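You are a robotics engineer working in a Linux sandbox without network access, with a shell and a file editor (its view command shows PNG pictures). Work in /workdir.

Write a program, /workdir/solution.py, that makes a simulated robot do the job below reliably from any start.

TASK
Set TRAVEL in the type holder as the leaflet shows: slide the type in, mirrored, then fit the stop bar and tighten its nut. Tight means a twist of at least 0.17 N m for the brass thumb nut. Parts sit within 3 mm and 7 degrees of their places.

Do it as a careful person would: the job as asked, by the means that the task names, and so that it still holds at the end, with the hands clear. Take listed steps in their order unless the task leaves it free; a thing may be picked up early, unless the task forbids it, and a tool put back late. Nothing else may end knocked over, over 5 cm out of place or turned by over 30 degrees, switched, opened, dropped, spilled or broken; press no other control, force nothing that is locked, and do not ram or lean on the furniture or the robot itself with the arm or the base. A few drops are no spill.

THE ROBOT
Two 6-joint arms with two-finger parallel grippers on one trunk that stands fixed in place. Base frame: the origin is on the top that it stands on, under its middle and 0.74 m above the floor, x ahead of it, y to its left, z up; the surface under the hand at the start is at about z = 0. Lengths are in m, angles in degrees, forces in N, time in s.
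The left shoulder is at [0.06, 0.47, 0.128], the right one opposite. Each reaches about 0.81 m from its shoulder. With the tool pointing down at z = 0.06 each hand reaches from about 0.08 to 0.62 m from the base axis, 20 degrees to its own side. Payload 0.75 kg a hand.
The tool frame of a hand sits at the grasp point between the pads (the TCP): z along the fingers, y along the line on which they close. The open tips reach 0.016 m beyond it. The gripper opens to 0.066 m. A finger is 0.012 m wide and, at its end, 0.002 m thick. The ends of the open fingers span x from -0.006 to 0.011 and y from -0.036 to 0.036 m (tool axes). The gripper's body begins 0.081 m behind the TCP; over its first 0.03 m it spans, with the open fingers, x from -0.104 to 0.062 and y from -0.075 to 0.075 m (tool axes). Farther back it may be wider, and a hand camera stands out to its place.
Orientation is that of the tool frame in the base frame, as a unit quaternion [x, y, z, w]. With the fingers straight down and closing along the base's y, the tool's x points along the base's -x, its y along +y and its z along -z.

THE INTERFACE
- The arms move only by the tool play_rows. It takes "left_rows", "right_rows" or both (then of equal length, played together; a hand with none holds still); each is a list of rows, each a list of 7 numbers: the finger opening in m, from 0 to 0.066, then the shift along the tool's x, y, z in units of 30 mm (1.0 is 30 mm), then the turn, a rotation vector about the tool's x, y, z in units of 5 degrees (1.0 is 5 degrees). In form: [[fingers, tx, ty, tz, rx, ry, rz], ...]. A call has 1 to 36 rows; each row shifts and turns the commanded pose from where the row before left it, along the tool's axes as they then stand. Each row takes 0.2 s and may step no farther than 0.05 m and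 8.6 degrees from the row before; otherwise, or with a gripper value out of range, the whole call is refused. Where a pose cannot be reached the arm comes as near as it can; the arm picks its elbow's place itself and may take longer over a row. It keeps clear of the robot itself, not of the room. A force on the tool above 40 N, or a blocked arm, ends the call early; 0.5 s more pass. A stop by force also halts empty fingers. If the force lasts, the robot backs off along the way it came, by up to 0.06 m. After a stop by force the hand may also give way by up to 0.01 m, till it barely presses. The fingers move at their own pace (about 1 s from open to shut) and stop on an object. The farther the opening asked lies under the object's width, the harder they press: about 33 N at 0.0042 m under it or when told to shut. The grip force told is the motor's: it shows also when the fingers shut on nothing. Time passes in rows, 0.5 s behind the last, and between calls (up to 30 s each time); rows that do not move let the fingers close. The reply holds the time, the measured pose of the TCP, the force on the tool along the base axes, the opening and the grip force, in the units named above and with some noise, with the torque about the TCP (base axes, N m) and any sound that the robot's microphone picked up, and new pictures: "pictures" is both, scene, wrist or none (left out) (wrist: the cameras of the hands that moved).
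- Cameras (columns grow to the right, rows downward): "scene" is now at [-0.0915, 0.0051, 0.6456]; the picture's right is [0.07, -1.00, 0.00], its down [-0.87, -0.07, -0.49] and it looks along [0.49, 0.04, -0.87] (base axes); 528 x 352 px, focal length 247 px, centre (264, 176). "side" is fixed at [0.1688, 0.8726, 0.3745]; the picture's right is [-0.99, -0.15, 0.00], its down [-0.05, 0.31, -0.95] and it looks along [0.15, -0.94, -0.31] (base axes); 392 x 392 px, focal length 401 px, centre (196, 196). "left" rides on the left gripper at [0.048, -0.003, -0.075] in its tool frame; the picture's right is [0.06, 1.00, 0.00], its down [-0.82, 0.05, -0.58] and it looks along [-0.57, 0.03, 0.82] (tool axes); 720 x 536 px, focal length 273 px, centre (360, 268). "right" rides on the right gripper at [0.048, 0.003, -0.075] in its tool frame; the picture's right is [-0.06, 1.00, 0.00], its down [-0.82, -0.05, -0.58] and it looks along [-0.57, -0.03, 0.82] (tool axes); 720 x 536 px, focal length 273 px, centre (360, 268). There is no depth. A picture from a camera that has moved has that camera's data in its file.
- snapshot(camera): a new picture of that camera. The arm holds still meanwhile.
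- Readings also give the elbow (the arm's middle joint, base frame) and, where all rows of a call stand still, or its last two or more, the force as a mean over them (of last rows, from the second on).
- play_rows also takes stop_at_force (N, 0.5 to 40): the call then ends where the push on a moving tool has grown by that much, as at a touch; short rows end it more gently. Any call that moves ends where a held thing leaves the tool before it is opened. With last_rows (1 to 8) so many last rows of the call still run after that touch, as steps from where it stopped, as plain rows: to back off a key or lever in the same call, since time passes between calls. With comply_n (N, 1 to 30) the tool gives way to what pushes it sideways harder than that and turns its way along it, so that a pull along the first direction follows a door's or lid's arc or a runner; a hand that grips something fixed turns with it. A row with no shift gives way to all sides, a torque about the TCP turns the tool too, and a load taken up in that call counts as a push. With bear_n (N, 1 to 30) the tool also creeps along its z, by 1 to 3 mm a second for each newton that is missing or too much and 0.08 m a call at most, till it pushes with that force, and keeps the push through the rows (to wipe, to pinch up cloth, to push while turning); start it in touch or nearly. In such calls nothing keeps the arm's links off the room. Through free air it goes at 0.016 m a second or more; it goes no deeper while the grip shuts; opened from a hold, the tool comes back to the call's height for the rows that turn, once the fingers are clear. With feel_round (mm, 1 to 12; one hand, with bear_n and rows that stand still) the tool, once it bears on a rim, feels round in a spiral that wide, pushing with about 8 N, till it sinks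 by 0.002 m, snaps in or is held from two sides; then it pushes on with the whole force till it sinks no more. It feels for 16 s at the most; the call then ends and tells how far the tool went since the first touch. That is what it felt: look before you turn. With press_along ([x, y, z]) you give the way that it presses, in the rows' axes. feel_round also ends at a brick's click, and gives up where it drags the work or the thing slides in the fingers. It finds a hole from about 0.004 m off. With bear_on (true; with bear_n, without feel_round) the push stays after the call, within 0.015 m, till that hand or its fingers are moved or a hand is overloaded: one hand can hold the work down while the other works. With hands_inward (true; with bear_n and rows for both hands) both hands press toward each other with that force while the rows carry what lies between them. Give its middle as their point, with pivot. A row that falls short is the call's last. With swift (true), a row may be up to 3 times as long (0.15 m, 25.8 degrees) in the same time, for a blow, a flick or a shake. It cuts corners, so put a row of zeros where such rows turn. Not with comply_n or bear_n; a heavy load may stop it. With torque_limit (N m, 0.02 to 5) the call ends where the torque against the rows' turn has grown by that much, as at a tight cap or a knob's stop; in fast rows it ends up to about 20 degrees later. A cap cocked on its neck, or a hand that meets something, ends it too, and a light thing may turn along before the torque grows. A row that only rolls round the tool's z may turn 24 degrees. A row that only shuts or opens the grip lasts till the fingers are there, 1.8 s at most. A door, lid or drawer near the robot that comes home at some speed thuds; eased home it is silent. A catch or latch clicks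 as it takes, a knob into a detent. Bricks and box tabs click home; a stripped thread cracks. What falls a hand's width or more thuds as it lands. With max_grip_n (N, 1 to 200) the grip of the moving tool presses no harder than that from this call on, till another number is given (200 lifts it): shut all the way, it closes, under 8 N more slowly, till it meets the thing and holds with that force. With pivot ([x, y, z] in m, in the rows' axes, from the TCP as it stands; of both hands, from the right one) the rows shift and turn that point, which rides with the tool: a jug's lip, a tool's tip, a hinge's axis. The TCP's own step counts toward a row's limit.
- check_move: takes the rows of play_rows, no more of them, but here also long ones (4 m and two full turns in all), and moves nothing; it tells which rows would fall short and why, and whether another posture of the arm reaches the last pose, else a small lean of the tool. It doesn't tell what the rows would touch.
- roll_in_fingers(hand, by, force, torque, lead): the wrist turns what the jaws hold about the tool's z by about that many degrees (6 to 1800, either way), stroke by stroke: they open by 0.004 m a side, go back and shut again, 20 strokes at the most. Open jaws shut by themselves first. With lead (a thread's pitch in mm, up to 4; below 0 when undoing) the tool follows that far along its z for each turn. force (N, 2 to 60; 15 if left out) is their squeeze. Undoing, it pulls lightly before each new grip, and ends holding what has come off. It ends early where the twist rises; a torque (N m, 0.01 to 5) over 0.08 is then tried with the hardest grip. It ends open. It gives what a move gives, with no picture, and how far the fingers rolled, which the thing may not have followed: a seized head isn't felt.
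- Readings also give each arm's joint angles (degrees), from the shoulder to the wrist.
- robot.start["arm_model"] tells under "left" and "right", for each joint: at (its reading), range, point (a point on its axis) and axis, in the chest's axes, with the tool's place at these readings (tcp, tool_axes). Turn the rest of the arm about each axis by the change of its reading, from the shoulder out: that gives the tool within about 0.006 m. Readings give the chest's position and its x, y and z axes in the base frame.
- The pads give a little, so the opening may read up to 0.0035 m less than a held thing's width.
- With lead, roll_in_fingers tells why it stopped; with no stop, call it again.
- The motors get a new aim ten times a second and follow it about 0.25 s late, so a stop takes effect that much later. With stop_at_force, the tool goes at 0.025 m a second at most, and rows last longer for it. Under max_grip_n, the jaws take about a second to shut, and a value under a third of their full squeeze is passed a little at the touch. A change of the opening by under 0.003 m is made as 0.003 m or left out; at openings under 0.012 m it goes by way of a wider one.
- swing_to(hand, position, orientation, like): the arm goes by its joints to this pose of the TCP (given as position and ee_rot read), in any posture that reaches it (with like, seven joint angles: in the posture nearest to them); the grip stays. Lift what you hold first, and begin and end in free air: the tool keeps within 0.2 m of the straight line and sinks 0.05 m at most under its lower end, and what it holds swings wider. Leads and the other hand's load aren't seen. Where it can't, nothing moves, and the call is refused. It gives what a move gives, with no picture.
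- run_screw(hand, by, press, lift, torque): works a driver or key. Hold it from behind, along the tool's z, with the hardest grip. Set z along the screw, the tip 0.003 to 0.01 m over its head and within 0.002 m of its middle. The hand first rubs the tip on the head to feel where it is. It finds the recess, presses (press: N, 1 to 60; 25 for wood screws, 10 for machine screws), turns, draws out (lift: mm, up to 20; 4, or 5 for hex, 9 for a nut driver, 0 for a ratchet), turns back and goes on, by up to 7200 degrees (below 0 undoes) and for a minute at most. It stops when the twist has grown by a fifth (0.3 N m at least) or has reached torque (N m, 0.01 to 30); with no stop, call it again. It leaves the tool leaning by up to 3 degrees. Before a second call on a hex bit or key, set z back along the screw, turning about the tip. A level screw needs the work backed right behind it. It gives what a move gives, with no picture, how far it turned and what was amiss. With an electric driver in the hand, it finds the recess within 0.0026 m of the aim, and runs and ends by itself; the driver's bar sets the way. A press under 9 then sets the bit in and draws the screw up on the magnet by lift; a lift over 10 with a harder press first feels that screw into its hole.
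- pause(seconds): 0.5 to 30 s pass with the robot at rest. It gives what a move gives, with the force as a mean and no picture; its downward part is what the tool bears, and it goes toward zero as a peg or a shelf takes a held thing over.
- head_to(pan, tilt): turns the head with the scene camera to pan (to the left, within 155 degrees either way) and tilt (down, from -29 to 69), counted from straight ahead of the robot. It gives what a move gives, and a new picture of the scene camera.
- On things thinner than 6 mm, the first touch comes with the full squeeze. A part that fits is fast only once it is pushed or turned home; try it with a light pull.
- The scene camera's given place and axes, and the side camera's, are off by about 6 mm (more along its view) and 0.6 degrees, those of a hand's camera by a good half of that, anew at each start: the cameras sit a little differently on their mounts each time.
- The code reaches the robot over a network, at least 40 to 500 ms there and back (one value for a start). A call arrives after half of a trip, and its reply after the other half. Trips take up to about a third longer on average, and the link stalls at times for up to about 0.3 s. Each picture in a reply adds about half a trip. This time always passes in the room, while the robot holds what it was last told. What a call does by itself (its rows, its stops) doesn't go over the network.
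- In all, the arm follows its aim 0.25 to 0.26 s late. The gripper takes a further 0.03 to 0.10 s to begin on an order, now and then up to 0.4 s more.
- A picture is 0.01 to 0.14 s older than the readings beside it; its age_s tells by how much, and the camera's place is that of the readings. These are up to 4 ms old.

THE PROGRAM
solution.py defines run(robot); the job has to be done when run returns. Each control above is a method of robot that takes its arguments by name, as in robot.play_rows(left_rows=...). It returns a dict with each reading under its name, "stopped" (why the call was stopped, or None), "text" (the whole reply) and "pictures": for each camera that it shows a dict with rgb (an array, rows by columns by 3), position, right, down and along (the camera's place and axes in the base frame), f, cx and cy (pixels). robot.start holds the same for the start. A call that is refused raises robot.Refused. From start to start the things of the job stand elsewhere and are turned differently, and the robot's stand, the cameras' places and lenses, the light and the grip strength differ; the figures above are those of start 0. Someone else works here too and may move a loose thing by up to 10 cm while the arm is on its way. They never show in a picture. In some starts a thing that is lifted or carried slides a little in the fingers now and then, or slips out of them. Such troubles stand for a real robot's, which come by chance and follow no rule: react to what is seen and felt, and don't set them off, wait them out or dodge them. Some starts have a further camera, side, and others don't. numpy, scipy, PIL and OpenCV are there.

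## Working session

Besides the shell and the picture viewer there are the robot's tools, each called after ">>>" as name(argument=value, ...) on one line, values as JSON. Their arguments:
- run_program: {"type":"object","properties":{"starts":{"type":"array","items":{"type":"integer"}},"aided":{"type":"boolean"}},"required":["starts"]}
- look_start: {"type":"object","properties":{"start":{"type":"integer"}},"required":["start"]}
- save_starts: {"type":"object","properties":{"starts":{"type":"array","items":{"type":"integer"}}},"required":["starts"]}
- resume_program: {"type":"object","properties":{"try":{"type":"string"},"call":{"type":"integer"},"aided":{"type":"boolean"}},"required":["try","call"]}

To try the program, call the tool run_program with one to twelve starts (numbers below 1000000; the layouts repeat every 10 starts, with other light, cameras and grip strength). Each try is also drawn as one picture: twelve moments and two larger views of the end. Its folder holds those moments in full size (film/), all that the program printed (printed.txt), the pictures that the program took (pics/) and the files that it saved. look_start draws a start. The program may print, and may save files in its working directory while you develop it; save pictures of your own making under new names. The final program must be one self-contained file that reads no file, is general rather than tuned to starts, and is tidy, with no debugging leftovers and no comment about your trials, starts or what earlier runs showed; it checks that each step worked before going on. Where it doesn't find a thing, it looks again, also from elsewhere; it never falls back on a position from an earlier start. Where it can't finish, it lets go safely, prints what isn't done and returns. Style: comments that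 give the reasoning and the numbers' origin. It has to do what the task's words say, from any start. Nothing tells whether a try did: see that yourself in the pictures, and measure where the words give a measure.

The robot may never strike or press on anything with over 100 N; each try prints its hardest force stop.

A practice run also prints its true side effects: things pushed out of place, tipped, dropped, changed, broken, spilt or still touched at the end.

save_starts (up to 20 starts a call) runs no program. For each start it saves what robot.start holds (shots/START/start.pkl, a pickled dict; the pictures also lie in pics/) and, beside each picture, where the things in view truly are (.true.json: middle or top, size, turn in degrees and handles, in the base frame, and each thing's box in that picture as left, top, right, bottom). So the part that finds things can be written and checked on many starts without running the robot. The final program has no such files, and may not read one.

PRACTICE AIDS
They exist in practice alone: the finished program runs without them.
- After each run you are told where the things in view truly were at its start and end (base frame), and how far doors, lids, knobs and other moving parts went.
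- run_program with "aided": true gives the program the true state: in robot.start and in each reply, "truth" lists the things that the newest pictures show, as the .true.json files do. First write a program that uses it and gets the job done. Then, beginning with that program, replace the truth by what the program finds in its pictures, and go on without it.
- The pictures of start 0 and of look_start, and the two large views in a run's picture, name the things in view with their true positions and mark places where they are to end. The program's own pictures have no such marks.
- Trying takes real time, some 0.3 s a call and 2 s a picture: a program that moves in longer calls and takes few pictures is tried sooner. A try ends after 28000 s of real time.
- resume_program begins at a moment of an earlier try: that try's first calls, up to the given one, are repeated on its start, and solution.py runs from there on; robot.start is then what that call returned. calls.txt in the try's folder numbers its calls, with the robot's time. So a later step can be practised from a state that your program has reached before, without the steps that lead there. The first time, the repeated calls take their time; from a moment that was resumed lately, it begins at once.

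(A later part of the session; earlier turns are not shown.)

```bash
cd /workdir && cat src/30_edges.py src/40_models.py
```

```text
# ---------------------------------------------------------------- pictures

WARM, LIGHT = 0, 1      # the two layers of a shot in which edges are sought


class Shot:
    """A hand camera's picture with the arm's state at that time."""

    def __init__(self, arm):
        picture = arm.reply["pictures"][arm.side]
        self.arm, self.q, self.width, self.rgb = arm, arm.q, arm.width, picture["rgb"]
        self.focal = picture["f"]
        self.centre = np.array([picture["cx"], picture["cy"]]) - 0.5
        self.size = np.array(self.rgb.shape[1::-1])
        soft = cv2.GaussianBlur(self.rgb.astype(np.float32), (0, 0), 0.7)
        red, blue = soft[..., 0], soft[..., 2]
        self.colours = [red + 8, blue + 8, soft.mean(2) + 8]
        # Both layers are ratios, so that they change little with light and shade.
        self.layers = [(red - blue) / (red + blue + 16), np.log(self.colours[2])]
        self.hidden = np.zeros(red.shape, np.uint8)
        for side in (-1, 1):
            for bulk in FINGER_BULK:
                self.hide((bulk + (0, self.width / 2, 0)) * (1, side, 1), inv(arm.seat()))

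    def camera(self, error=None):
        return self.arm.true_chain(self.q, error)[0] @ self.arm.seat(error)

    def project(self, points):
        return points[..., :2] / np.maximum(points[..., 2:], 1) * self.focal + self.centre

    def hide(self, corners, to_camera):
        hull = cv2.convexHull(np.int32(self.project(moved(to_camera, corners))))
        cv2.fillConvexPoly(self.hidden, hull, 1)

    def pixel(self, image, uv):
        uv = np.clip(np.rint(uv), 0, self.size - 1).astype(int)
        return image[uv[..., 1], uv[..., 0]]

    def shows(self, uv, fingers=False):
        inside = np.all((uv > 3) & (uv < self.size - 4), axis=-1)
        return inside if fingers else inside & (self.pixel(self.hidden, uv) == 0)


def sample(image, uv):
    return map_coordinates(image, [uv[..., 1], uv[..., 0]], order=1, mode="nearest")


class Outline:
    """Points along the edges of a thing. Each has the edge's direction, the way out of the
    face that it bounds, and how much each layer is expected to rise that way. Where both
    rises are 0, any step of brightness or colour counts."""

    def __init__(self, on_fingers=False):
        self.table = np.zeros((0, 11))
        self.on_fingers = on_fingers

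    points = property(lambda self: self.table[:, :3])
    along = property(lambda self: self.table[:, 3:6])
    out = property(lambda self: self.table[:, 6:9])
    rise = property(lambda self: self.table[:, 9:])

    def line(self, start, end, out, rise, spacing):
        start, run = np.array(start, float), np.subtract(end, start)
        count = max(1, round(norm(run) / spacing))
        points = start + (0.05 + 0.9 * (np.arange(count)[:, None] + 0.5) / count) * run
        rest = np.tile(np.r_[run / norm(run), out, rise], (count, 1))
        self.table = np.vstack([self.table, np.c_[points, rest]])
        return self

    def path(self, corners, z, rise, spacing):
        """Level edges through corners, with their face on the left."""
        for (x0, y0), (x1, y1) in zip(corners, corners[1:]):
            out = np.array([y1 - y0, x0 - x1, 0]) / np.hypot(y1 - y0, x1 - x0)
            self.line((x0, y0, z), (x1, y1, z), out, rise, spacing)
        return self

    def circle(self, x, y, z, radius, rise, spacing):
        """The rim of a disc, or of a hole if the radius is below 0."""
        angles = np.linspace(0, 2 * np.pi, int(2 * np.pi * abs(radius) / spacing) + 1) * np.sign(radius)
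        return self.path(list(zip(x + radius * np.cos(angles), y + radius * np.sin(angles))), z, rise, spacing)


def seen_edges(shot, outline, to_camera):
    """Pixels of an outline's points, their outward directions, and which are in view."""
    points = moved(to_camera, outline.points)
    uv = shot.project(points)
    along = shot.project(points + 0.1 * outline.along @ to_camera[:3, :3].T) - uv
    out = shot.project(points + 0.1 * outline.out @ to_camera[:3, :3].T) - uv
    across = along[:, ::-1] * (1, -1) / (norm(along, axis=1)[:, None] + 1e-9)
    across *= np.sign((across * out).sum(1))[:, None]
    return uv, across, shot.shows(uv, outline.on_fingers) & (points[:, 2] > 20)


def find_edges(shot, outline, to_camera, reach):
    """Seeks each edge up to reach pixels to either side of where it is expected. Gives the
    points for which one was found, the pixel found and the direction across the edge."""
    uv, across, shown = seen_edges(shot, outline, to_camera)
    offsets = np.arange(-reach - 0.5, reach + 0.6, 0.5)
    grid = (uv[:, None, None] + offsets[:, None, None] * across[:, None, None]
            + np.array([-1, 0, 1])[:, None] * (across[:, ::-1] * (1, -1))[:, None, None])
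    # Relative slopes, but linear in the pixels, or blur would shift an edge to its dark side.
    profiles = [sample(colour, grid).mean(2) for colour in shot.colours]
    red, blue, light = (2 * np.gradient(p, axis=1) / p.mean(1, keepdims=True) for p in profiles)
    warm = (red - blue) / 2
    signed = outline.rise.any(1)
    slope = np.where(signed[:, None], warm * outline.rise[:, :1] + light * outline.rise[:, 1:],
                     np.hypot(light, 1.5 * warm))
    index = np.arange(len(uv))
    peak = slope[:, 1:-1].argmax(1) + 1
    before, top, after = (slope[index, peak + k] for k in (-1, 0, 1))
    offset = offsets[peak] + 0.25 * (before - after) / np.minimum(before - 2 * top + after, -1e-9)
    # Grain, felt and the wood's figure give slopes of about 0.01 a pixel.
    found = shown & (top > np.where(signed, 0.02, 0.03)) & (top >= before) & (top >= after) & (signed | (reach < 4))
    return index[found], (uv + offset[:, None] * across)[found], across[found], shown


def contrast(shot, outline, to_camera, shifts, step=3):
    """How well an outline fits at each of some shifts (camera axes), from -1 to 1."""
    _, across, _ = seen_edges(shot, outline, to_camera)
    signed = outline.rise.any(1)
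    uv = shot.project(moved(to_camera, outline.points[signed]) + shifts[:, None])
    inner, outer = uv - step * across[signed], uv + step * across[signed]
    rise = sum((shot.pixel(layer, outer) - shot.pixel(layer, inner)) * outline.rise[signed, k]
               for k, layer in enumerate(shot.layers))
    shown = shot.shows(inner, outline.on_fingers) & shot.shows(outer, outline.on_fingers)
    return ((np.clip(rise / 0.15, -1, 1) - 0.3) * shown).mean(1)


def fit(views, start, sigma, reaches=(6, 3, 2, 2), prior=None):
    """Adjusts numbers so that outlines lie on their edges. A view is (shot, outline, place),
    where place(numbers) is the pose from the outline to the camera. The numbers are
    expected within sigma of prior. Gives them and, for each view, the share of the points
    in view that have an edge within a pixel, and how many those are."""
    numbers = np.array(start, float)
    prior = numbers.copy() if prior is None else prior
    for reach in reaches:
        edges = [find_edges(shot, outline, place(numbers), reach) for shot, outline, place in views]

        def misses(values):
            return [((shot.project(moved(place(values), outline.points[index])) - uv) * across).sum(1)
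                    for (shot, outline, place), (index, uv, across, _) in zip(views, edges)]

        miss = np.concatenate(misses(numbers))
        slopes = np.array([np.concatenate(misses(numbers + 0.001 * nudge)) - miss
                           for nudge in np.diag(sigma)]).T / 0.001
        step = np.zeros(len(sigma))
        for _ in range(4):      # Cauchy weights keep wrong edges from pulling
            weighted = slopes.T / (1 + ((miss + slopes @ step) / (reach / 3)) ** 2)
            step = -np.linalg.solve(weighted @ slopes + np.eye(len(sigma)),
                                    weighted @ miss + (numbers - prior) / sigma)
        numbers += step * sigma
    near = [int((np.abs(miss) < 1).sum()) for miss in misses(numbers)]
    return numbers, [(count / max(1, edge[3].sum()), count) for count, edge in zip(near, edges)]


def top_view(shot, centre, half, z, scale):
    """The shot as seen from above on the level z, half mm around centre at scale mm a pixel.
    Gives the two layers, where they are valid, and the base x and y of the rows and columns."""
    xs, ys = (c + np.arange(-h, h + 0.01, scale) for c, h in zip(centre, np.broadcast_to(half, 2)))
    grid = np.stack(np.meshgrid(xs, ys, [z], indexing="ij"), -1)[:, :, 0]
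    points = moved(inv(shot.camera()), grid)
    uv = shot.project(points).astype(np.float32)
    layers = [cv2.remap(layer, uv, None, cv2.INTER_LINEAR, borderMode=cv2.BORDER_REPLICATE)
              for layer in shot.layers]
    return layers, shot.shows(uv) & (points[..., 2] > 20), xs, ys


# ------------------------------------------------------- fingers and holder
# All sizes below were measured in hand camera pictures from several sides.

# A finger, from the middle of its tip's inner edge (tool axes, y outward). It grows
# wider and thicker toward the hand, and its inner face falls back.
FINGER_HALF, FINGER_THICK = 5.0, 1.5
FRONT_EDGE, BACK_EDGE = np.array([0.2, 0.447, -1]), np.array([-0.355, 0.096, -1])
# Corners of the blade and the base, which hide the room, with a margin of some pixels.
FINGER_BULK = [np.array([(6.5, -1, 0), (6.5, 3, 0), (-6, -1, 0), (16, 23, -42), (-25, 3, -55), (0, 25, -65)]),
               np.array([(14, 10, -38), (14, 150, -38), (-25, 3, -55), (-50, 4, -80), (-50, 150, -80)])]


def finger_outline(width):
    outline, rise = Outline(on_fingers=True), (0, 0.3)
    front, back = np.array([FINGER_HALF, width / 2, 0]), np.array([-FINGER_HALF, width / 2, 0])
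    outer = front + (0, FINGER_THICK, 0)
    for side in (-1, 1):
        mirror = 1, side, 1
        outline.line(front * mirror, back * mirror, (0, 0, 1), rise, 0.8)
        outline.line(back * mirror, (back + 25 * BACK_EDGE) * mirror, (-1, 0, 0), rise, 1.6)
        outline.line(outer * mirror, (outer + 20 * FRONT_EDGE) * mirror, (0, side, 0), rise, 1.4)
    return outline


# The holder's frame: its middle on the table, y along the channel to the closed end.
HOLDER_HALF = 27.0, 120.5
LANDING, RAILS = 13.0, 21.0     # heights of the channel's floor and of the rails beside it
MOUTH_Y, THROAT_Y, END_Y = -67.0, -54.9, 110.8
MOUTH_HALF, SLOT_HALF = 10.0, 5.4
POST_X, POST_Y = 19.0, -43.0    # the pin is at -x, the stud at +x
STUD_TOP = 40.0


def holder_outline(empty):
    x, y = HOLDER_HALF
    outline, to_wood, bevelled = Outline(), (1, 0), x - 0.4
    outline.path([(-bevelled, MOUTH_Y - 6), (-bevelled, -y), (bevelled, -y), (bevelled, MOUTH_Y - 6)],
                 LANDING - 0.2, to_wood, 2.5)
    outline.path([(x, MOUTH_Y), (x, y), (-x, y), (-x, MOUTH_Y)], RAILS, to_wood, 3)
    if empty:
        rail = [(x, MOUTH_Y), (MOUTH_HALF, MOUTH_Y), (SLOT_HALF, THROAT_Y), (SLOT_HALF, END_Y)]
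        outline.path(rail + [(-u, v) for u, v in rail[::-1]], RAILS, (0, 0), 3)
    return outline


HOLDER, HOLDER_RIM = holder_outline(empty=True), holder_outline(empty=False)


def spot_holder(shot):
    """The pose of the grey bar on the wood that has the holder's size, roughly, or None."""
    scale = 3.0
    (warm, light), valid, xs, ys = top_view(shot, (300, 100), (210, 420), RAILS - 4, scale)
    wood = np.median(warm[valid])
    steel = (warm < 0.5 * wood) & (light > np.median(light[valid]) - 1.0)   # the trays' felt is dark
    field = np.where(valid, np.where(steel, 1, -1), 0).astype(np.float32)
    x, y = np.meshgrid(*[np.arange(-50, 51) * scale] * 2, indexing="ij")
    best = 0.55, None
    for yaw in range(-60, 61, 3):
        across, along, _ = np.abs(moved(at(yaw=-yaw), np.stack([x, y, 0 * x], -1))).T.transpose(0, 2, 1)
        inside = (across < HOLDER_HALF[0]) & (along < HOLDER_HALF[1])
        around = (across < HOLDER_HALF[0] + 20) & (along < HOLDER_HALF[1] + 20) & ~inside
        kernel = (inside / inside.sum() - around / around.sum()) / 2
        score = cv2.filter2D(field, -1, kernel.astype(np.float32), borderType=cv2.BORDER_CONSTANT)
        row, column = np.unravel_index(score.argmax(), score.shape)
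        if score[row, column] > best[0]:
            best = score[row, column], at(xs[row], ys[column], 0, yaw)
    return best[1]


def nudged(pose, numbers):
    return pose @ motion(numbers[:3], numbers[3:])


def match_holder(shot, holder, span, turn):
    """The holder's pose in the camera, sought within span mm and turn degrees of holder."""
    to_camera, best = inv(shot.camera()), (-1, None)
    steps = np.arange(-span, span + 0.1, 1.5)
    shifts = np.stack(np.meshgrid(steps, steps, [0]), -1).reshape(-1, 3)
    for yaw in np.arange(-turn, turn + 0.1, 1):
        pose = holder @ at(yaw=yaw)
        scores = contrast(shot, HOLDER, to_camera @ pose, shifts @ to_camera[:3, :3].T)
        if scores.max() > best[0]:
            best = scores.max(), to_camera @ motion(shifts[scores.argmax()]) @ pose
    numbers, [(share, count)] = fit([(shot, HOLDER, lambda n: nudged(best[1], n))], np.zeros(6),
                                    np.r_[8, 8, 8, np.radians([2, 2, 2])], (10, 6, 3, 2))
    return nudged(best[1], numbers), share, count


def match_fingers(shot):
    """The shift of the camera's seat that puts the fingertips where the shot has them."""
    arm, steps = shot.arm, np.arange(-9, 9.1, 0.5)
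    shifts = np.stack(np.meshgrid(steps, steps, np.arange(-8, 8.1, 2)), -1).reshape(-1, 3)
    to_camera = inv(CAMERA_SEAT[arm.side])
    scores = contrast(shot, finger_outline(shot.width), to_camera, shifts, step=2)
    return -CAMERA_SEAT[arm.side][:3, :3] @ shifts[scores.argmax()]


def calibrate(arm, sights, holder, closely):
    """Finds the arm's hidden errors and the holder's pose from sights of the holder, each a
    shot and the holder's pose in its camera. Tells how well each shot then fits."""
    sigma = np.r_[ERROR_SIGMA, 100, 100, 1]
    numbers, count = np.r_[arm.error, 0, 0, 0], len(ERROR_SIGMA)
    seat = arm.error[SEAT][:3].copy()
    marks = [HOLDER.points[seen_edges(shot, HOLDER, pose)[2]][::10] for shot, pose in sights]

    def holder_at(values):
        return holder @ motion((*values[count:-1], 0), (0, 0, values[-1]))

    def place(shot):
        return lambda values: inv(shot.camera(values[:count])) @ holder_at(values)

    def misses(values):
        pixels = [shot.project(moved(place(shot)(values), points)) - shot.project(moved(pose, points))
                  for (shot, pose), points in zip(sights, marks)]
        return np.concatenate([np.ravel(p) / 3 for p in pixels] + [(values[SEAT][:3] - seat) / 0.5, values / sigma])

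    # First agree with the separate sights, by the pixels of the holder's outline...
    for _ in range(4):
        miss = misses(numbers)
        slopes = np.array([misses(numbers + 0.001 * nudge) - miss for nudge in np.diag(sigma)]).T / 0.001
        step = np.zeros(len(sigma))
        for _ in range(5):
            weighted = slopes.T / (1 + np.abs(miss + slopes @ step))
            step = -np.linalg.solve(weighted @ slopes, weighted @ miss)
        numbers += step * sigma
    # ...then lay the holder's and the fingers' edges on all pictures at once.
    views = [(shot, HOLDER, place(shot)) for shot, _ in sights]
    views += [(shot, finger_outline(shot.width), lambda n: inv(arm.seat(n[:count]))) for shot, _ in sights]
    numbers, quality = fit(views, numbers, sigma, (5, 3, 2, 2) if closely else (5,), prior=np.zeros(len(sigma)))
    arm.error = numbers[:count]
    return holder_at(numbers), [share for share, _ in quality]
```

```bash
cd /workdir && cat src/50_parts.py src/60_job.py exp/rec.py exp/dev.py
```

```text
# ------------------------------------------------------------------- parts
# A part's frame is the middle of its underside, with the axes that it has in the holder.

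# The width of each type and the corners of its mirrored glyph (x,y in 0.1 mm, holes after "|").
GLYPHS = {
    "ornament": (14.0, "71,0 0,51 -71,0 0,-51 | 27,0 0,-19 -27,0 0,19"),
    "L": (15.4, "-95,-66 -81,-65 -73,-48 76,-47 81,-62 95,-61 95,9 79,10 77,-11 -74,-10 -73,43 -32,51 "
          "-31,68 -95,61"),
    "E": (16.0, "-95,-69 -80,-69 -76,-52 75,-50 80,-70 95,-70 95,58 42,61 42,45 71,42 74,-13 13,-12 "
          "11,22 31,25 30,39 -30,40 -31,25 -10,23 -9,-13 -74,-11 -73,47 -37,55 -37,69 -95,66"),
    "V": (18.9, "-95,9 -95,-10 75,-71 80,-85 95,-84 95,-13 81,-13 76,-28 -31,12 76,49 80,36 95,35 95,85 "
          "79,82 75,69"),
    "A": (20.3, "-95,-92 -80,-89 -74,-78 95,-21 95,17 -72,76 -80,91 -95,89 -95,11 -78,10 -74,27 -34,13 "
          "-35,-43 -74,-55 -77,-36 -95,-35 | -13,-36 -12,8 59,-15"),
    "R": (18.0, "-95,-78 -79,-78 -75,-63 75,-63 79,-80 95,-80 95,11 82,42 57,55 22,55 0,46 -14,29 -75,64 "
          "-80,80 -95,79 -95,29 -18,-9 -17,-23 -76,-24 -78,-5 -95,-5 | 2,-24 6,3 16,15 46,19 73,8 74,-24"),
    "T": (17.1, "-95,-43 -80,-43 -75,-19 75,-19 73,-57 37,-60 37,-75 95,-75 95,75 37,75 37,60 73,57 75,20 "
          "-75,21 -80,44 -95,44"),
    "K": (20.5, "-95,92 -95,36 -9,-20 -19,-31 -75,-30 -80,-8 -95,-9 -95,-93 -79,-93 -75,-73 76,-72 80,-92 "
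          "95,-93 95,-13 79,-9 76,-31 10,-31 75,33 79,22 95,23 95,78 78,78 75,59 23,10 -75,77 -80,92"),
    "P": (15.5, "-95,-65 -78,-66 -75,-49 76,-49 80,-66 95,-68 95,18 87,45 68,65 23,68 -4,59 -22,36 -24,-7 "
          "-74,-7 -79,18 -95,18 | -2,-8 3,17 23,25 63,25 75,9 76,-9"),
}
ANY_STEP, DARKER = (0, 0), (0, -0.3)


def rectangle(x, y):
    return [(x, -y), (x, y), (-x, y), (-x, -y), (x, -y)]


class Part:
    """What a kind of part looks like from above. It repeats after a turn of period degrees."""

    def __init__(self, name, half, top, period, outline):
        self.name, self.half, self.top, self.period, self.outline = name, np.array(half), top, period, outline
        x, y = np.meshgrid(*(np.arange(1.25 - h, h - 1.2, 0.5) for h in half), indexing="ij")
        self.face = np.c_[x.ravel(), y.ravel(), np.full(x.size, top)]

    def colours(self, shot, to_camera):
        """Warmth and light of the points of the top face that show, and which those are."""
        uv = shot.project(moved(to_camera, self.face))
        shown = shot.shows(uv)
        return sample(shot.layers[WARM], uv[shown]), sample(shot.layers[LIGHT], uv[shown]), shown


class Letter(Part):
    """A brass type: a bright glyph, raised by 2 mm over a dark face."""

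    def __init__(self, name):
        width, text = GLYPHS[name]
        loops = [np.array([pair.split(",") for pair in loop.split()], float) / 10 for loop in text.split("|")]
        outline = Outline()
        for loop in loops:
            outline.path([*loop, loop[0]], 21, DARKER, 0.8)
        super().__init__(name, (12, width / 2), 21, 180 if name == "ornament" else 360, outline)
        inside = [[cv2.pointPolygonTest(np.float32(loop), (x, y), True) for x, y, _ in self.face] for loop in loops]
        depth = np.min([inside[0], *-np.array(inside[1:])], axis=0)
        clear = np.abs(depth) > 0.5     # not blurred by an edge
        self.face, self.ink = self.face[clear], depth[clear] > 0

    def likeness(self, shot, to_camera):
        warm, light, shown = self.colours(shot, to_camera)
        ink = self.ink[shown]
        if shown.mean() < 0.6 or not 0 < ink.mean() < 1 or np.median(warm) < 0.08:
            return 0
        bright = light > (np.median(light[ink]) + np.median(light[~ink])) / 2
        return 1 - 4 * np.mean(bright != ink)       # the most alike, V and a turned A, differ in a tenth


class Plain(Part):
    """A part of one colour, told by its warmth and by its light against the wood's."""

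    def __init__(self, name, half, top, period, outline, warm, light):
        super().__init__(name, half, top, period, outline)
        self.warm, self.light = warm, light

    def likeness(self, shot, to_camera):
        warm, light, shown = self.colours(shot, to_camera)
        if shown.mean() < 0.6:
            return 0
        light = light - np.percentile(shot.layers[LIGHT][::8, ::8], 85)
        return float(self.warm[0] < np.median(warm) < self.warm[1] and self.light[0] < np.median(light) < self.light[1])


def bar_outline():
    outline = Outline().path(rectangle(27, 7), 10, ANY_STEP, 1.2)
    return outline.circle(POST_X, 0, 10, -3.25, ANY_STEP, 0.6).circle(-POST_X, 0, 10, -3.25, ANY_STEP, 0.6)


LETTERS = {name: Letter(name) for name in GLYPHS}
SPACER = Plain("spacer", (12, 6), 19, 180, Outline().path(rectangle(11.8, 5.8), 19, ANY_STEP, 0.8),
               warm=(-0.12, 0.16), light=(-0.8, 2))
BAR = Plain("stop bar", (27, 7), 10, 180, bar_outline(), warm=(-0.12, 0.16), light=(-4, -0.7))
NUT = Plain("thumb nut", (12, 12), 15, 1,
            Outline().circle(0, 0, 15, 12, ANY_STEP, 1.5).circle(0, 0, 15, -3.1, DARKER, 0.5),
            warm=(0.22, 1), light=(-2.5, 2))

STANDING = np.r_[3, 3, 3, np.radians([0.3, 0.3, 5])]    # how far a spotted pose may be off
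HANGING = np.r_[3, 3, 3, np.radians([3, 6, 5])]


def spot(shot, part, centre, half, floor, yaws=None, count=4):
    """Likely poses of a part that stands on the level floor near centre, best first."""
    z = floor + part.top
    scale = float(np.clip(1.3 * (shot.camera()[2, 3] - z) / shot.focal, 0.5, 1.0))
    radius = norm(part.outline.points[:, :2], axis=1).max()
    layers, valid, xs, ys = top_view(shot, centre, np.add(half, radius), z, scale)
    valid = cv2.erode(valid.astype(np.uint8), np.ones((3, 3)))
    # Slopes as complex numbers, capped so that a faint edge counts nearly as a bold one.
    # Squared, they lose their sign and keep their direction.
    warm, light = (np.dot(np.stack(np.gradient(cv2.GaussianBlur(layer, (0, 0), 0.7)), -1), (1, 1j)) * valid
                   for layer in layers)
    signed = light / np.sqrt(np.abs(light) ** 2 + 0.04 ** 2)
    either = (light ** 2 + 2 * warm ** 2) / (np.abs(light) ** 2 + 2 * np.abs(warm) ** 2 + 0.02 ** 2)
    rise, size = np.sign(part.outline.rise[:, 1]), int(radius / scale) + 1
    if yaws is None:
        yaws = np.arange(0, part.period, 100 / radius)      # the outline moves by 1.7 mm a step
    scores = np.zeros((len(yaws), *valid.shape), np.float32)
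    for score, yaw in zip(scores, yaws):
        cells = np.rint(moved(at(yaw=yaw), part.outline.points)[:, :2] / scale).astype(int) + size
        out = moved(at(yaw=yaw), part.outline.out)[:, :2] @ (1, 1j)
        for field, weights in ((signed, out * rise), (either, out ** 2 * (rise == 0))):
            for take in (np.real, np.imag) if weights.any() else ():
                kernel = np.zeros((2 * size + 1,) * 2, np.float32)
                np.add.at(kernel, tuple(cells.T), take(weights) / len(cells))
                score += cv2.filter2D(np.float32(take(field)), -1, kernel, borderType=cv2.BORDER_CONSTANT)
    best, poses = scores.max(0), []
    best[np.abs(xs - centre[0]) > np.broadcast_to(half, 2)[0]] = 0
    best[:, np.abs(ys - centre[1]) > np.broadcast_to(half, 2)[1]] = 0
    while len(poses) < count and best.max() > 0.25:
        row, column = np.unravel_index(best.argmax(), best.shape)
        poses.append(at(xs[row], ys[column], floor, yaws[scores[:, row, column].argmax()]))
        cv2.circle(best, (int(column), int(row)), int(3 / scale), 0, -1)
    return poses


def examine(shot, part, pose, sigma=STANDING):
    """Lays a part's outline on the shot. Gives its pose and how well it fits, from 0 to 1."""
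    to_camera = inv(shot.camera()) @ pose @ at(z=part.top)
    numbers, [(share, count)] = fit([(shot, part.outline, lambda n: nudged(to_camera, n) @ at(z=-part.top))],
                                    np.zeros(6), sigma, (3, 2, 2))
    to_camera = nudged(to_camera, numbers) @ at(z=-part.top)
    if count < 0.45 * len(part.outline.points):
        return pose, 0
    return shot.camera() @ to_camera, min(share, part.likeness(shot, to_camera))


def find(shot, part, centre, half, floor, yaws=None, sigma=STANDING, count=4):
    """The well-fitting poses of a part near centre with their fits, best first."""
    found = [examine(shot, part, pose, sigma) for pose in spot(shot, part, centre, half, floor, yaws, count)]
    return sorted((pair for pair in found if pair[1] > 0.0), key=lambda pair: -pair[1])


# --------------------------------------------------------------------- job

# The leaflet's order, from the closed end of the channel.
LINE = [LETTERS[name] for name in ("ornament", *"LEVART", "ornament")] + [SPACER]
TRAY = 4.0          # height of the trays' felt
CLEAR = 62.0        # fingertips this high carry any part over the stud
STAGE_Y = -94.0     # the middle of the landing

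# Views of the holder for calibration, in its frame: x, y, z, yaw, lean.
VIEWS = {
    "left": [(30, 0, 150, 0, 0), (10, 40, 90, 0, 15), (35, -50, 80, 0, -10), (0, 60, 110, -90, 0),
             (0, -30, 75, -90, 0), (20, 110, 100, -40, 0), (0, 0, 120, 60, 10), (0, -70, 75, 90, 0),
             (0, -80, 60, 0, 0)],
    "right": [(0, -170, 150, 90, 20), (0, -120, 80, 90, 25), (-30, -160, 110, 135, 10),
              (30, -160, 110, 45, 10), (20, -190, 120, 0, 0), (0, -200, 80, 90, 0)],
}
PARK = {"left": down(290, 400, 150), "right": down(240, -260, 200)}


class Job:
    def __init__(self, robot):
        self.robot = robot
        self.left, self.right = Arm(robot, "left"), Arm(robot, "right")
        self.holder = None
        self.survey = []

    # ---- moving

    def travel(self, arm, goal, **options):
        """Up, across and down to goal, once the other arm is out of the way."""
        other = self.right if arm is self.left else self.left
        if norm(gap(other.pose, PARK[other.side])[:3]) > 20:
            self.go(other, PARK[other.side])
        self.go(arm, goal, **options)

    def go(self, arm, goal, **options):
        legs = [at(z=CLEAR - pose[2, 3]) @ pose for pose in (arm.pose, goal) if pose[2, 3] < CLEAR - 1]
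        arm.move(*legs, goal, **options)

    def view(self, arm, goal):
        self.travel(arm, goal, picture=True)
        return arm.look()

    # ---- seeing

    def calibrate(self, arm):
        first = down(320, 160, 230) if arm is self.left else down(310, -60, 230, 60, 10)
        shot = self.view(arm, first)
        arm.error[SEAT][:3] = match_fingers(shot)
        holder, sights = spot_holder(shot), []
        for view in [None] + VIEWS[arm.side]:
            if view is not None:
                if arm.joints_for(holder @ down(*view)) is None:
                    continue
                shot = self.view(arm, holder @ down(*view))
            rough = len(sights) < 4
            pose, share, count = match_holder(shot, holder, 15 if rough else 6, 5 if rough else 2)
            if share > 0.5 and count > 40:
                sights.append((shot, pose))
                holder, _ = calibrate(arm, sights, holder, closely=False)
        holder, shares = calibrate(arm, sights, holder, closely=True)
        print("cal", arm.side, holder[:2, 3], yaw_of(holder), np.array(shares[:len(sights)]))
        if self.holder is None:
            self.holder = holder
        arm.frame = self.holder @ inv(holder)

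    def track_holder(self, *shots):
        views = [(shot, HOLDER_RIM, lambda n, to_camera=inv(shot.camera()) @ self.holder: nudged(to_camera, n))
                 for shot in shots]
        numbers, quality = fit(views, np.zeros(6), np.r_[2, 2, 0.01, 1e-4, 1e-4, 0.01], (8, 4, 2))
        print("   holder", numbers[:2], round(np.degrees(numbers[5]), 2), np.array(quality).ravel())
        self.holder = self.holder @ at(*numbers[:2], 0, np.degrees(numbers[5]))

    def look_around(self, arm):
        for y in ((520, 440, 360, 280) if arm is self.left else (-130, -60, 10)):
            self.survey.append(self.view(arm, down(300, y - 15, 130, -90, 0) if arm is self.left
                                         else down(290, y + 5, 125, 90, 8)))

    def recall(self, part):
        found = []
        for shot in self.survey:
            found += find(shot, part, (300, shot.camera()[1, 3] + (-25 if shot.arm is self.left else 50)), (190, 60), TRAY)
        found = [pair for pair in found if pair[1] > 0.8 and abs(moved(inv(self.holder), pair[0][:3, 3])[0]) < 999]
        print("recall", part.name, [(p[:2, 3], round(yaw_of(p)), round(q, 2)) for p, q in found])
        return [pose for pose, _ in found]

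    # ---- handling

    def see(self, arm, part, pose, half=6, turn=16, sigma=STANDING):
        yaws = None if turn is None or part.period == 1 else yaw_of(pose) + np.arange(-turn, turn + 1, 4)
        found = find(arm.look(), part, pose[:2, 3], half, pose[2, 3], yaws, sigma)
        if not found or found[0][1] < 0.6:
            print("   not seen", part.name, [q for _, q in found])
            return None
        seen = found[0][0]
        turn = wrapped(yaw_of(seen) - yaw_of(pose))
        seen = seen @ at(yaw=wrapped(turn, part.period) - turn)
        rel = inv(pose) @ seen
        print("   see", part.name, rel[:3, 3], np.degrees(turn_of(rel)), round(found[0][1], 2))
        return seen

    def pick(self, arm, part, pose, grip, width):
        """Takes the part; grip is the fingertips' pose in its frame. Gives its pose in the hand."""
        arm.opening = min(OPEN, width + 18)
        self.travel(arm, at(z=28) @ pose @ grip @ at(x=-12), picture=True)
        pose = self.see(arm, part, pose, 40, None)
        arm.move(at(z=14) @ pose @ grip, pace=8, picture=True)
        pose = self.see(arm, part, pose)
        arm.move(pose @ grip, pace=5)
        print("   settle", arm.settle(pose @ grip, 0.8))
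        arm.set_fingers(0, rest=5, picture=True)
        print("   width", arm.width, arm.reply[arm.side + "_grip_force"])
        pose = self.see(arm, part, pose, sigma=HANGING)
        return inv(arm.pose) @ pose

    def put(self, arm, part, held, goal, release):
        self.travel(arm, at(z=6) @ goal @ inv(held), picture=True)
        self.track_holder(arm.look())
        pose = self.see(arm, part, arm.pose @ held, sigma=HANGING)
        held = inv(arm.pose) @ pose
        arm.settle(at(z=3) @ goal @ inv(held), 0.8)
        arm.move(at(z=-1) @ goal @ inv(held), pace=2, touching=True)
        print("   down", gap(arm.pose @ held, goal)[:3])
        arm.set_fingers(release, picture=True)
        return self.see(arm, part, goal)

    def ferry(self, part, pose):
        across = 0 if part is BAR else 90
        height = 5 if part is BAR else 9 if part is NUT else 13
        grip = down(0, 0, height, across, 20)
        if part is BAR:
            pose = pose @ at(yaw=wrapped(yaw_of(pose) - 90, 180) + 90 - yaw_of(pose))
        held = self.pick(self.right, part, pose, grip, 14 if part is BAR else 24)
        goal = self.holder @ at(0, STAGE_Y, LANDING, 90 - across)
        return self.put(self.right, part, held, goal, 40)

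    def fetch(self, part, grip, width):
        poses = self.recall(part)
        pose = max(poses, key=lambda p: p[1, 3]) if not self.count else min(poses, key=lambda p: p[1, 3])
        if part.period < 360:
            aim = 90 if part is BAR else 0
            pose = pose @ at(yaw=wrapped(yaw_of(pose) - aim, part.period) + aim - yaw_of(pose))
        if self.left.joints_for(at(z=28) @ pose @ grip @ at(x=-25)) is None:
            pose = self.ferry(part, pose)
        return self.pick(self.left, part, pose, grip, width)

    def set_type(self, part, home):
        arm, width = self.left, 2 * part.half[1]
        held = self.fetch(part, down(z=12), width)
        pose = self.put(arm, part, held, self.holder @ at(0, STAGE_Y, LANDING), width + 2.5)
        print("   cage", arm.width - width)
        for y in (-40, max(-40, home - 12)):
            arm.move(self.holder @ down(0, y, RAILS + 4), pace=6, touching=True, picture=True)
            print("   slide", gap(arm.pose, self.holder @ down(0, y, RAILS + 4))[:3], arm.reply["left_contact_force"])
            self.track_holder(arm.look())
            pose = self.see(arm, part, self.holder @ at(0, y - 1, LANDING))
        y = moved(inv(self.holder), pose[:3, 3])[1]

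        def pusher(y, z=0):
            return self.holder @ motion((0, y - width / 2, RAILS + 4 + z), (np.radians(15), 0, 0)) @ down(y=OPEN / 2)

        arm.move(at(z=16) @ arm.pose, pace=8)
        arm.opening = OPEN
        arm.move(pusher(y - 5, 16), pusher(y - 5), pace=8)
        arm.settle(pusher(y - 4), 1)
        for over in (0.5, 1.5):
            arm.move(pusher(home + over), pace=3, touching=True, picture=True)
            print("   push", gap(arm.pose, pusher(home))[:3], arm.reply["left_contact_force"])
            self.track_holder(arm.look())
            self.see(arm, part, self.holder @ at(0, home, LANDING))
        arm.move(pusher(home - 4), pace=4)

    def run(self):
        self.calibrate(self.left)
        self.look_around(self.left)
        self.calibrate(self.right)
        self.look_around(self.right)
        y = END_Y
        for self.count, part in enumerate(LINE):
            self.robot.tag = part.name
            self.set_type(part, y - part.half[1])
            y -= 2 * part.half[1]
        self.view(self.left, self.holder @ down(25, 30, 90))


import pickle, numpy as np, cv2
class Rec:
    def __init__(s,robot):
        s.r=robot;s.start=robot.start;s.Refused=robot.Refused;s.f=open('log.pkl','wb');s.tag=''
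        s.dump('start',{},robot.start)
    def dump(s,name,kw,o):
        o=dict(o);o['pictures']={c:{**p,'rgb':cv2.imencode('.png',p['rgb'])[1]} for c,p in o.get('pictures',{}).items()}
        pickle.dump((name,kw,o,s.tag),s.f);s.f.flush()
    def __getattr__(s,name):
        def f(**kw):
            o=getattr(s.r,name)(**kw);s.dump(name,kw,o);return o
        return f

import traceback
np.set_printoptions(precision=2,suppress=True,linewidth=200,legacy='1.25')
def run(robot):
    job=Job(Rec(robot))
    try: job.run()
    finally: pickle.dump({a.side:(a.error,a.frame) for a in (job.left,job.right)}|{'holder':job.holder},open('cal.pkl','wb'))
```

```bash
cd /workdir && cat fakearm.py logs.py show.py lag.py lag2.py; ls runs runs/008_start3; cat runs/008_start3/printed.txt | head -100
```

```text
import importlib,sys,glob,pickle,types
import numpy as np
from logs import load,pic
np.set_printoptions(precision=2,suppress=True,linewidth=200)
def lib():
    src=''.join(open(f).read() for f in sorted(glob.glob('/workdir/src/*.py')))
    open('/workdir/lib_tmp.py','w').write(src)
    import lib_tmp;return lib_tmp
S=lib()
def mkarm(start,side):
    return S.Arm(types.SimpleNamespace(start=start),side)
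def shot(arm,o):
    o=dict(o);p=o['pictures'][arm.side]
    o['pictures']={arm.side:pic(p) if p['rgb'].ndim<3 else p};arm.read(o);return S.Shot(arm)
def draw(sh,items,box=None,k=1,gamma=1):
    import cv2
    im=(255*(sh.rgb[...,::-1]/255.)**gamma).astype(np.uint8);x0,y0=0,0
    if box is not None: x0,y0,x1,y1=[int(v) for v in box];im=cv2.copyMakeBorder(im,200,200,200,200,0)[y0+200:y1+200,x0+200:x1+200]
    im=cv2.resize(im,None,fx=k,fy=k,interpolation=cv2.INTER_CUBIC)
    for P,M in items:
        for u in sh.project(S.moved(M,P)):
            cv2.circle(im,tuple(np.int32(((u-[x0,y0]+.5)*k-.5)*16)),16 if k>1 else 10,(255,0,255),-1,cv2.LINE_AA,4)
    return im
import pickle,cv2,numpy as np
def load(run):
    out=[];f=open(f'/workdir/runs/{run}/log.pkl','rb')
    while True:
        try: out.append(pickle.load(f))
        except (EOFError,pickle.UnpicklingError): break
    return out
def pic(p):
    return {**p,'rgb':cv2.imdecode(p['rgb'],1)}
"""show.py run first last [box] : montage of wrist pictures"""
from fakearm import *
import cv2,sys
run=sys.argv[1];L=load(run);idx=[i for i,(n,k,o,t) in enumerate(L) if o.get('pictures') and i]
sel=sys.argv[2]
if ':' in sel: a,b=sel.split(':');idx=[i for i in idx if int(a)<=i<=int(b or 1e9)]
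else: idx=[int(v) for v in sel.split(',')]
box=tuple(map(int,sys.argv[3].split(','))) if len(sys.argv)>3 else (260,110,470,290);k=float(sys.argv[4]) if len(sys.argv)>4 else 2
ims=[]
for i in idx:
    p=L[i][2]['pictures'];im=pic(p.get('left') or p.get('right') or list(p.values())[0])['rgb'][box[1]:box[3],box[0]:box[2],::-1]
    im=cv2.resize((255*(im/255.)**.7).astype(np.uint8),None,fx=k,fy=k,interpolation=cv2.INTER_CUBIC);cv2.putText(im,str(i),(3,16),0,.55,(255,0,255),2);ims.append(im)
n=max(1,1700//ims[0].shape[1]);n=min(n,len(ims));ims+=[np.zeros_like(ims[0])]*(-len(ims)%n)
cv2.imwrite('v/a.png',np.vstack([np.hstack(ims[i:i+n]) for i in range(0,len(ims),n)]))
from fakearm import *
def lagdata(run,side):
    L=load(run);a=mkarm(L[0][2],side);cmd=a.chain(a.q)[0];aim=a.q.copy();out=[];way=np.zeros(6)
    for i,(n,kw,o,t) in enumerate(L):
        if not i:continue
        rows=kw.get(side+'_rows');q0=a.q.copy();aims=[aim]
        if rows:
            for r in rows:
                cmd=cmd@S.motion(np.array(r[1:4])*30,np.radians(np.array(r[4:])*5));aim=a.solve(a.chain,cmd,aim);aims.append(aim)
        a.read(o)
        if rows and(o['stopped'] or 'out of reach' in o['text']): cmd=a.chain(a.q)[0];aim=a.q.copy();continue
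        if rows: out.append(dict(i=i,n=len(rows),q0=q0,q=a.q.copy(),aims=np.array(aims),J=a.chain(a.q)[1],w=a.width,t=o['time'],f=o[side+'_contact_force']))
    return out
if __name__=='__main__':
    D=lagdata('008_start3','left')
    for d in D[18:]:
        print('%3d %2d'%(d['i'],d['n']),'lag',' '.join('%5.2f'%v for v in np.degrees(d['q']-d['aims'][-1])),'| dq',' '.join('%6.2f'%v for v in np.degrees(d['q']-d['q0'])),'| daim',' '.join('%6.2f'%v for v in np.degrees(d['aims'][-1]-d['aims'][0])[:3]),'| lever %4.0f %4.0f'%tuple(d['J'][2,1:3]))
from lag import *
def samples(D):
    out=[]
    for d in D:
        A=np.degrees(d['aims']);q=np.degrees(d['q']);q0=np.degrees(d['q0']);way=np.zeros(6)
        for j in range(6):
            da=np.diff(A[:,j]);k=np.nonzero(np.abs(da)>.01)[0]
            if not len(k):continue
            s=np.sign(da[k[-1]]);run=0;i=len(da)-1
            while i>=0 and da[i]*s>-.02: run+=da[i]*s;i-=1
            if run>2 or (i<0 and (q[j]-q0[j])*s>.15): way[j]=s
        out.append((q,way,q-A[-1],d['J'][2],d['n']))
    return out
if __name__=='__main__':
  SS=[samples(lagdata(*a)) for a in(('008_start3','left'),('006_start28','left'),('006_start28','right'),('008_start3','right'))]
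  for Z in SS:
    for j in range(6):
        r=[]
        for s in(1,-1):
            X=np.array([[1,-z[3][1]/100-3.5,np.sin(np.radians(z[0][5])),np.cos(np.radians(z[0][5]))] for z in Z if z[1][j]==s]);y=np.array([z[2][j] for z in Z if z[1][j]==s])
            if len(y)<7: r.append('');continue
            c=np.linalg.solve(X.T@X+np.diag([0,.3,.3,.3]),X.T@y);r.append(f'{c} sd {y.std():.2f}->{(y-X@c).std():.2f} n{len(y)}')
        print(j,*r,sep=' | ')
    print()
  L=load('008_start3');print(np.std([o['right_joint angles'] for n,k,o,t in L[35:]],0),L[40][2]['left_ee_rot'],L[40][2]['left_position'])
runs:
002_start4
003_start0
004_start0
004_start14
005_start8
006_start28
007_start3
008_start3

runs/008_start3:
cal.pkl
calls.txt
film
film.png
log.pkl
pics
printed.txt
solution.py
cal left [322.76 177.73] -0.7469560013947205 [0.98 0.94 0.84 0.94 0.87 0.92 0.99 1.   0.99 0.98]
cal right [314.9  188.39] 0.6019906518471387 [1.   0.99 1.   1.   1.   1.   0.99]
recall ornament [(array([311.71, 455.32]), 163, 1.0), (array([279.22,   3.02]), -2, 1.0)]
   see ornament [ 25.9  -13.48   0.51] [-0.01 -0.    6.73] 1.0
   see ornament [ 0.56 -0.45 -0.26] [0.   0.   0.24] 1.0
   settle 1.2787522911807088
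   width 13.0 23.7
   see ornament [ 0.26 -0.73 -0.7 ] [ 0.13  0.34 -0.06] 0.63
   holder [ 0.22 -0.05] 0.13 [ 0.91 71.  ]
   see ornament [ 0.24 -0.04 -0.12] [-0.07 -0.4   0.14] 0.74
   down [ 0.79  0.74 -0.1 ]
   see ornament [-0.8  -0.63  0.15] [ 0.01 -0.    0.04] 0.77
   cage 2.1000000000000014
   slide [-0.29  1.36  1.67] [2.2, -3.9, -0.8]
   holder [0.14 0.1 ] -0.09 [ 0.95 91.  ]
   see ornament [-0.09 -1.48  0.3 ] [ 0.   -0.    0.33] 0.83
   slide [-1.18  1.49 -1.37] [1.7, -3.7, -0.5]
   holder [-0.26  0.15] -0.02 [ 1. 66.]
   see ornament [ 0.24 -1.58  0.62] [ 0.   -0.    0.15] 0.8
   push [-1.56  3.01 -1.41] [2.9, -1.5, -0.8]
   holder [0.22 0.03] 0.06 [ 0.96 54.  ]
   see ornament [ 0.17 -3.07  1.06] [ 0.   -0.01 -0.  ] 0.89
   push [-1.09  0.96 -1.  ] [2.0, -1.8, 0.3]
   holder [ 0.04 -0.05] 0.04 [ 0.98 54.  ]
   see ornament [ 0.03 -0.92  1.05] [-0.   -0.01 -0.1 ] 0.89
recall L [(array([373.22, 432.53]), 164, 0.82), (array([224.74,   5.16]), -2, 0.95)]
   see L [-0.97 -0.04 -1.74] [-0.01  0.01  0.29] 0.98
   see L [ 0.12  0.02 -0.57] [-0.   -0.01 -0.1 ] 0.98
   settle 0.738770112132602
   width 13.899999999999999 22.8
   see L [-0.07  0.16  0.23] [-0.33  0.32 -0.34] 0.81
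   holder [-0.04  0.91] -0.02 [ 0.93 69.  ]
   see L [-0.13 -0.27  0.17] [-0.71 -0.11  0.14] 0.74
   down [ 0.65  1.44 -0.52]
   see L [-0.7 -1.5  0.7] [-0.   -0.04  0.24] 0.76
   cage 2.5999999999999996
   slide [0.53 2.21 3.82] [2.5, -3.8, -1.8]
   holder [-0.2  -0.21] 0.03 [ 0.96 90.  ]
   see L [ 0.16 -2.62  0.39] [-0.01 -0.    0.39] 0.83
   slide [-0.43  1.15  0.61] [1.9, -3.1, -0.4]
   holder [-0.12  0.41] -0.01 [ 1. 72.]
   see L [-0.84 -2.14  1.91] [-0.   -0.1   0.86] 0.81
   push [-1.49  2.02 -0.84] [2.4, -2.6, -0.7]
   holder [ 0.05 -0.13] 0.04 [ 0.99 66.  ]
   see L [-0.6  -2.2   1.11] [-0.02 -0.    0.1 ] 0.87
   push [-0.62 -0.26 -0.54] [2.0, -3.0, -2.1]
   holder [0.2  0.08] -0.0 [ 0.95 62.  ]
   see L [-0.55 -0.16  0.8 ] [-0.01 -0.01  0.03] 0.87
recall E [(array([296.5 , 408.29]), -18, 1.0), (array([296.13, 407.85]), -18, 0.97)]
   see E [-0.02  0.53 -0.67] [-0.    0.03  0.02] 0.97
   see E [-0.46 -0.28  0.02] [0.01 0.   0.08] 0.92
   settle 0.6199645778540417
   width 15.100000000000001 22.6
   not seen E [0.5342066957787481]
Traceback (most recent call last):
  File "solution.py", line 918, in run
    try: job.run()
         ~~~~~~~^^
  File "solution.py", line 896, in run
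    self.set_type(part, y - part.half[1])
    ~~~~~~~~~~~~~^^^^^^^^^^^^^^^^^^^^^^^^
  File "solution.py", line 864, in set_type
    held = self.fetch(part, down(z=12), width)
  File "solution.py", line 860, in fetch
    return self.pick(self.left, part, pose, grip, width)
           ~~~~~~~~~^^^^^^^^^^^^^^^^^^^^^^^^^^^^^^^^^^^^
  File "solution.py", line 829, in pick
    return inv(arm.pose) @ pose
           ~~~~~~~~~~~~~~^~~~~~
ValueError: matmul: Input operand 1 does not have enough dimensions (has 0, gufunc core with signature (n?,k),(k,m?)->(n?,m?) requires 1)
```

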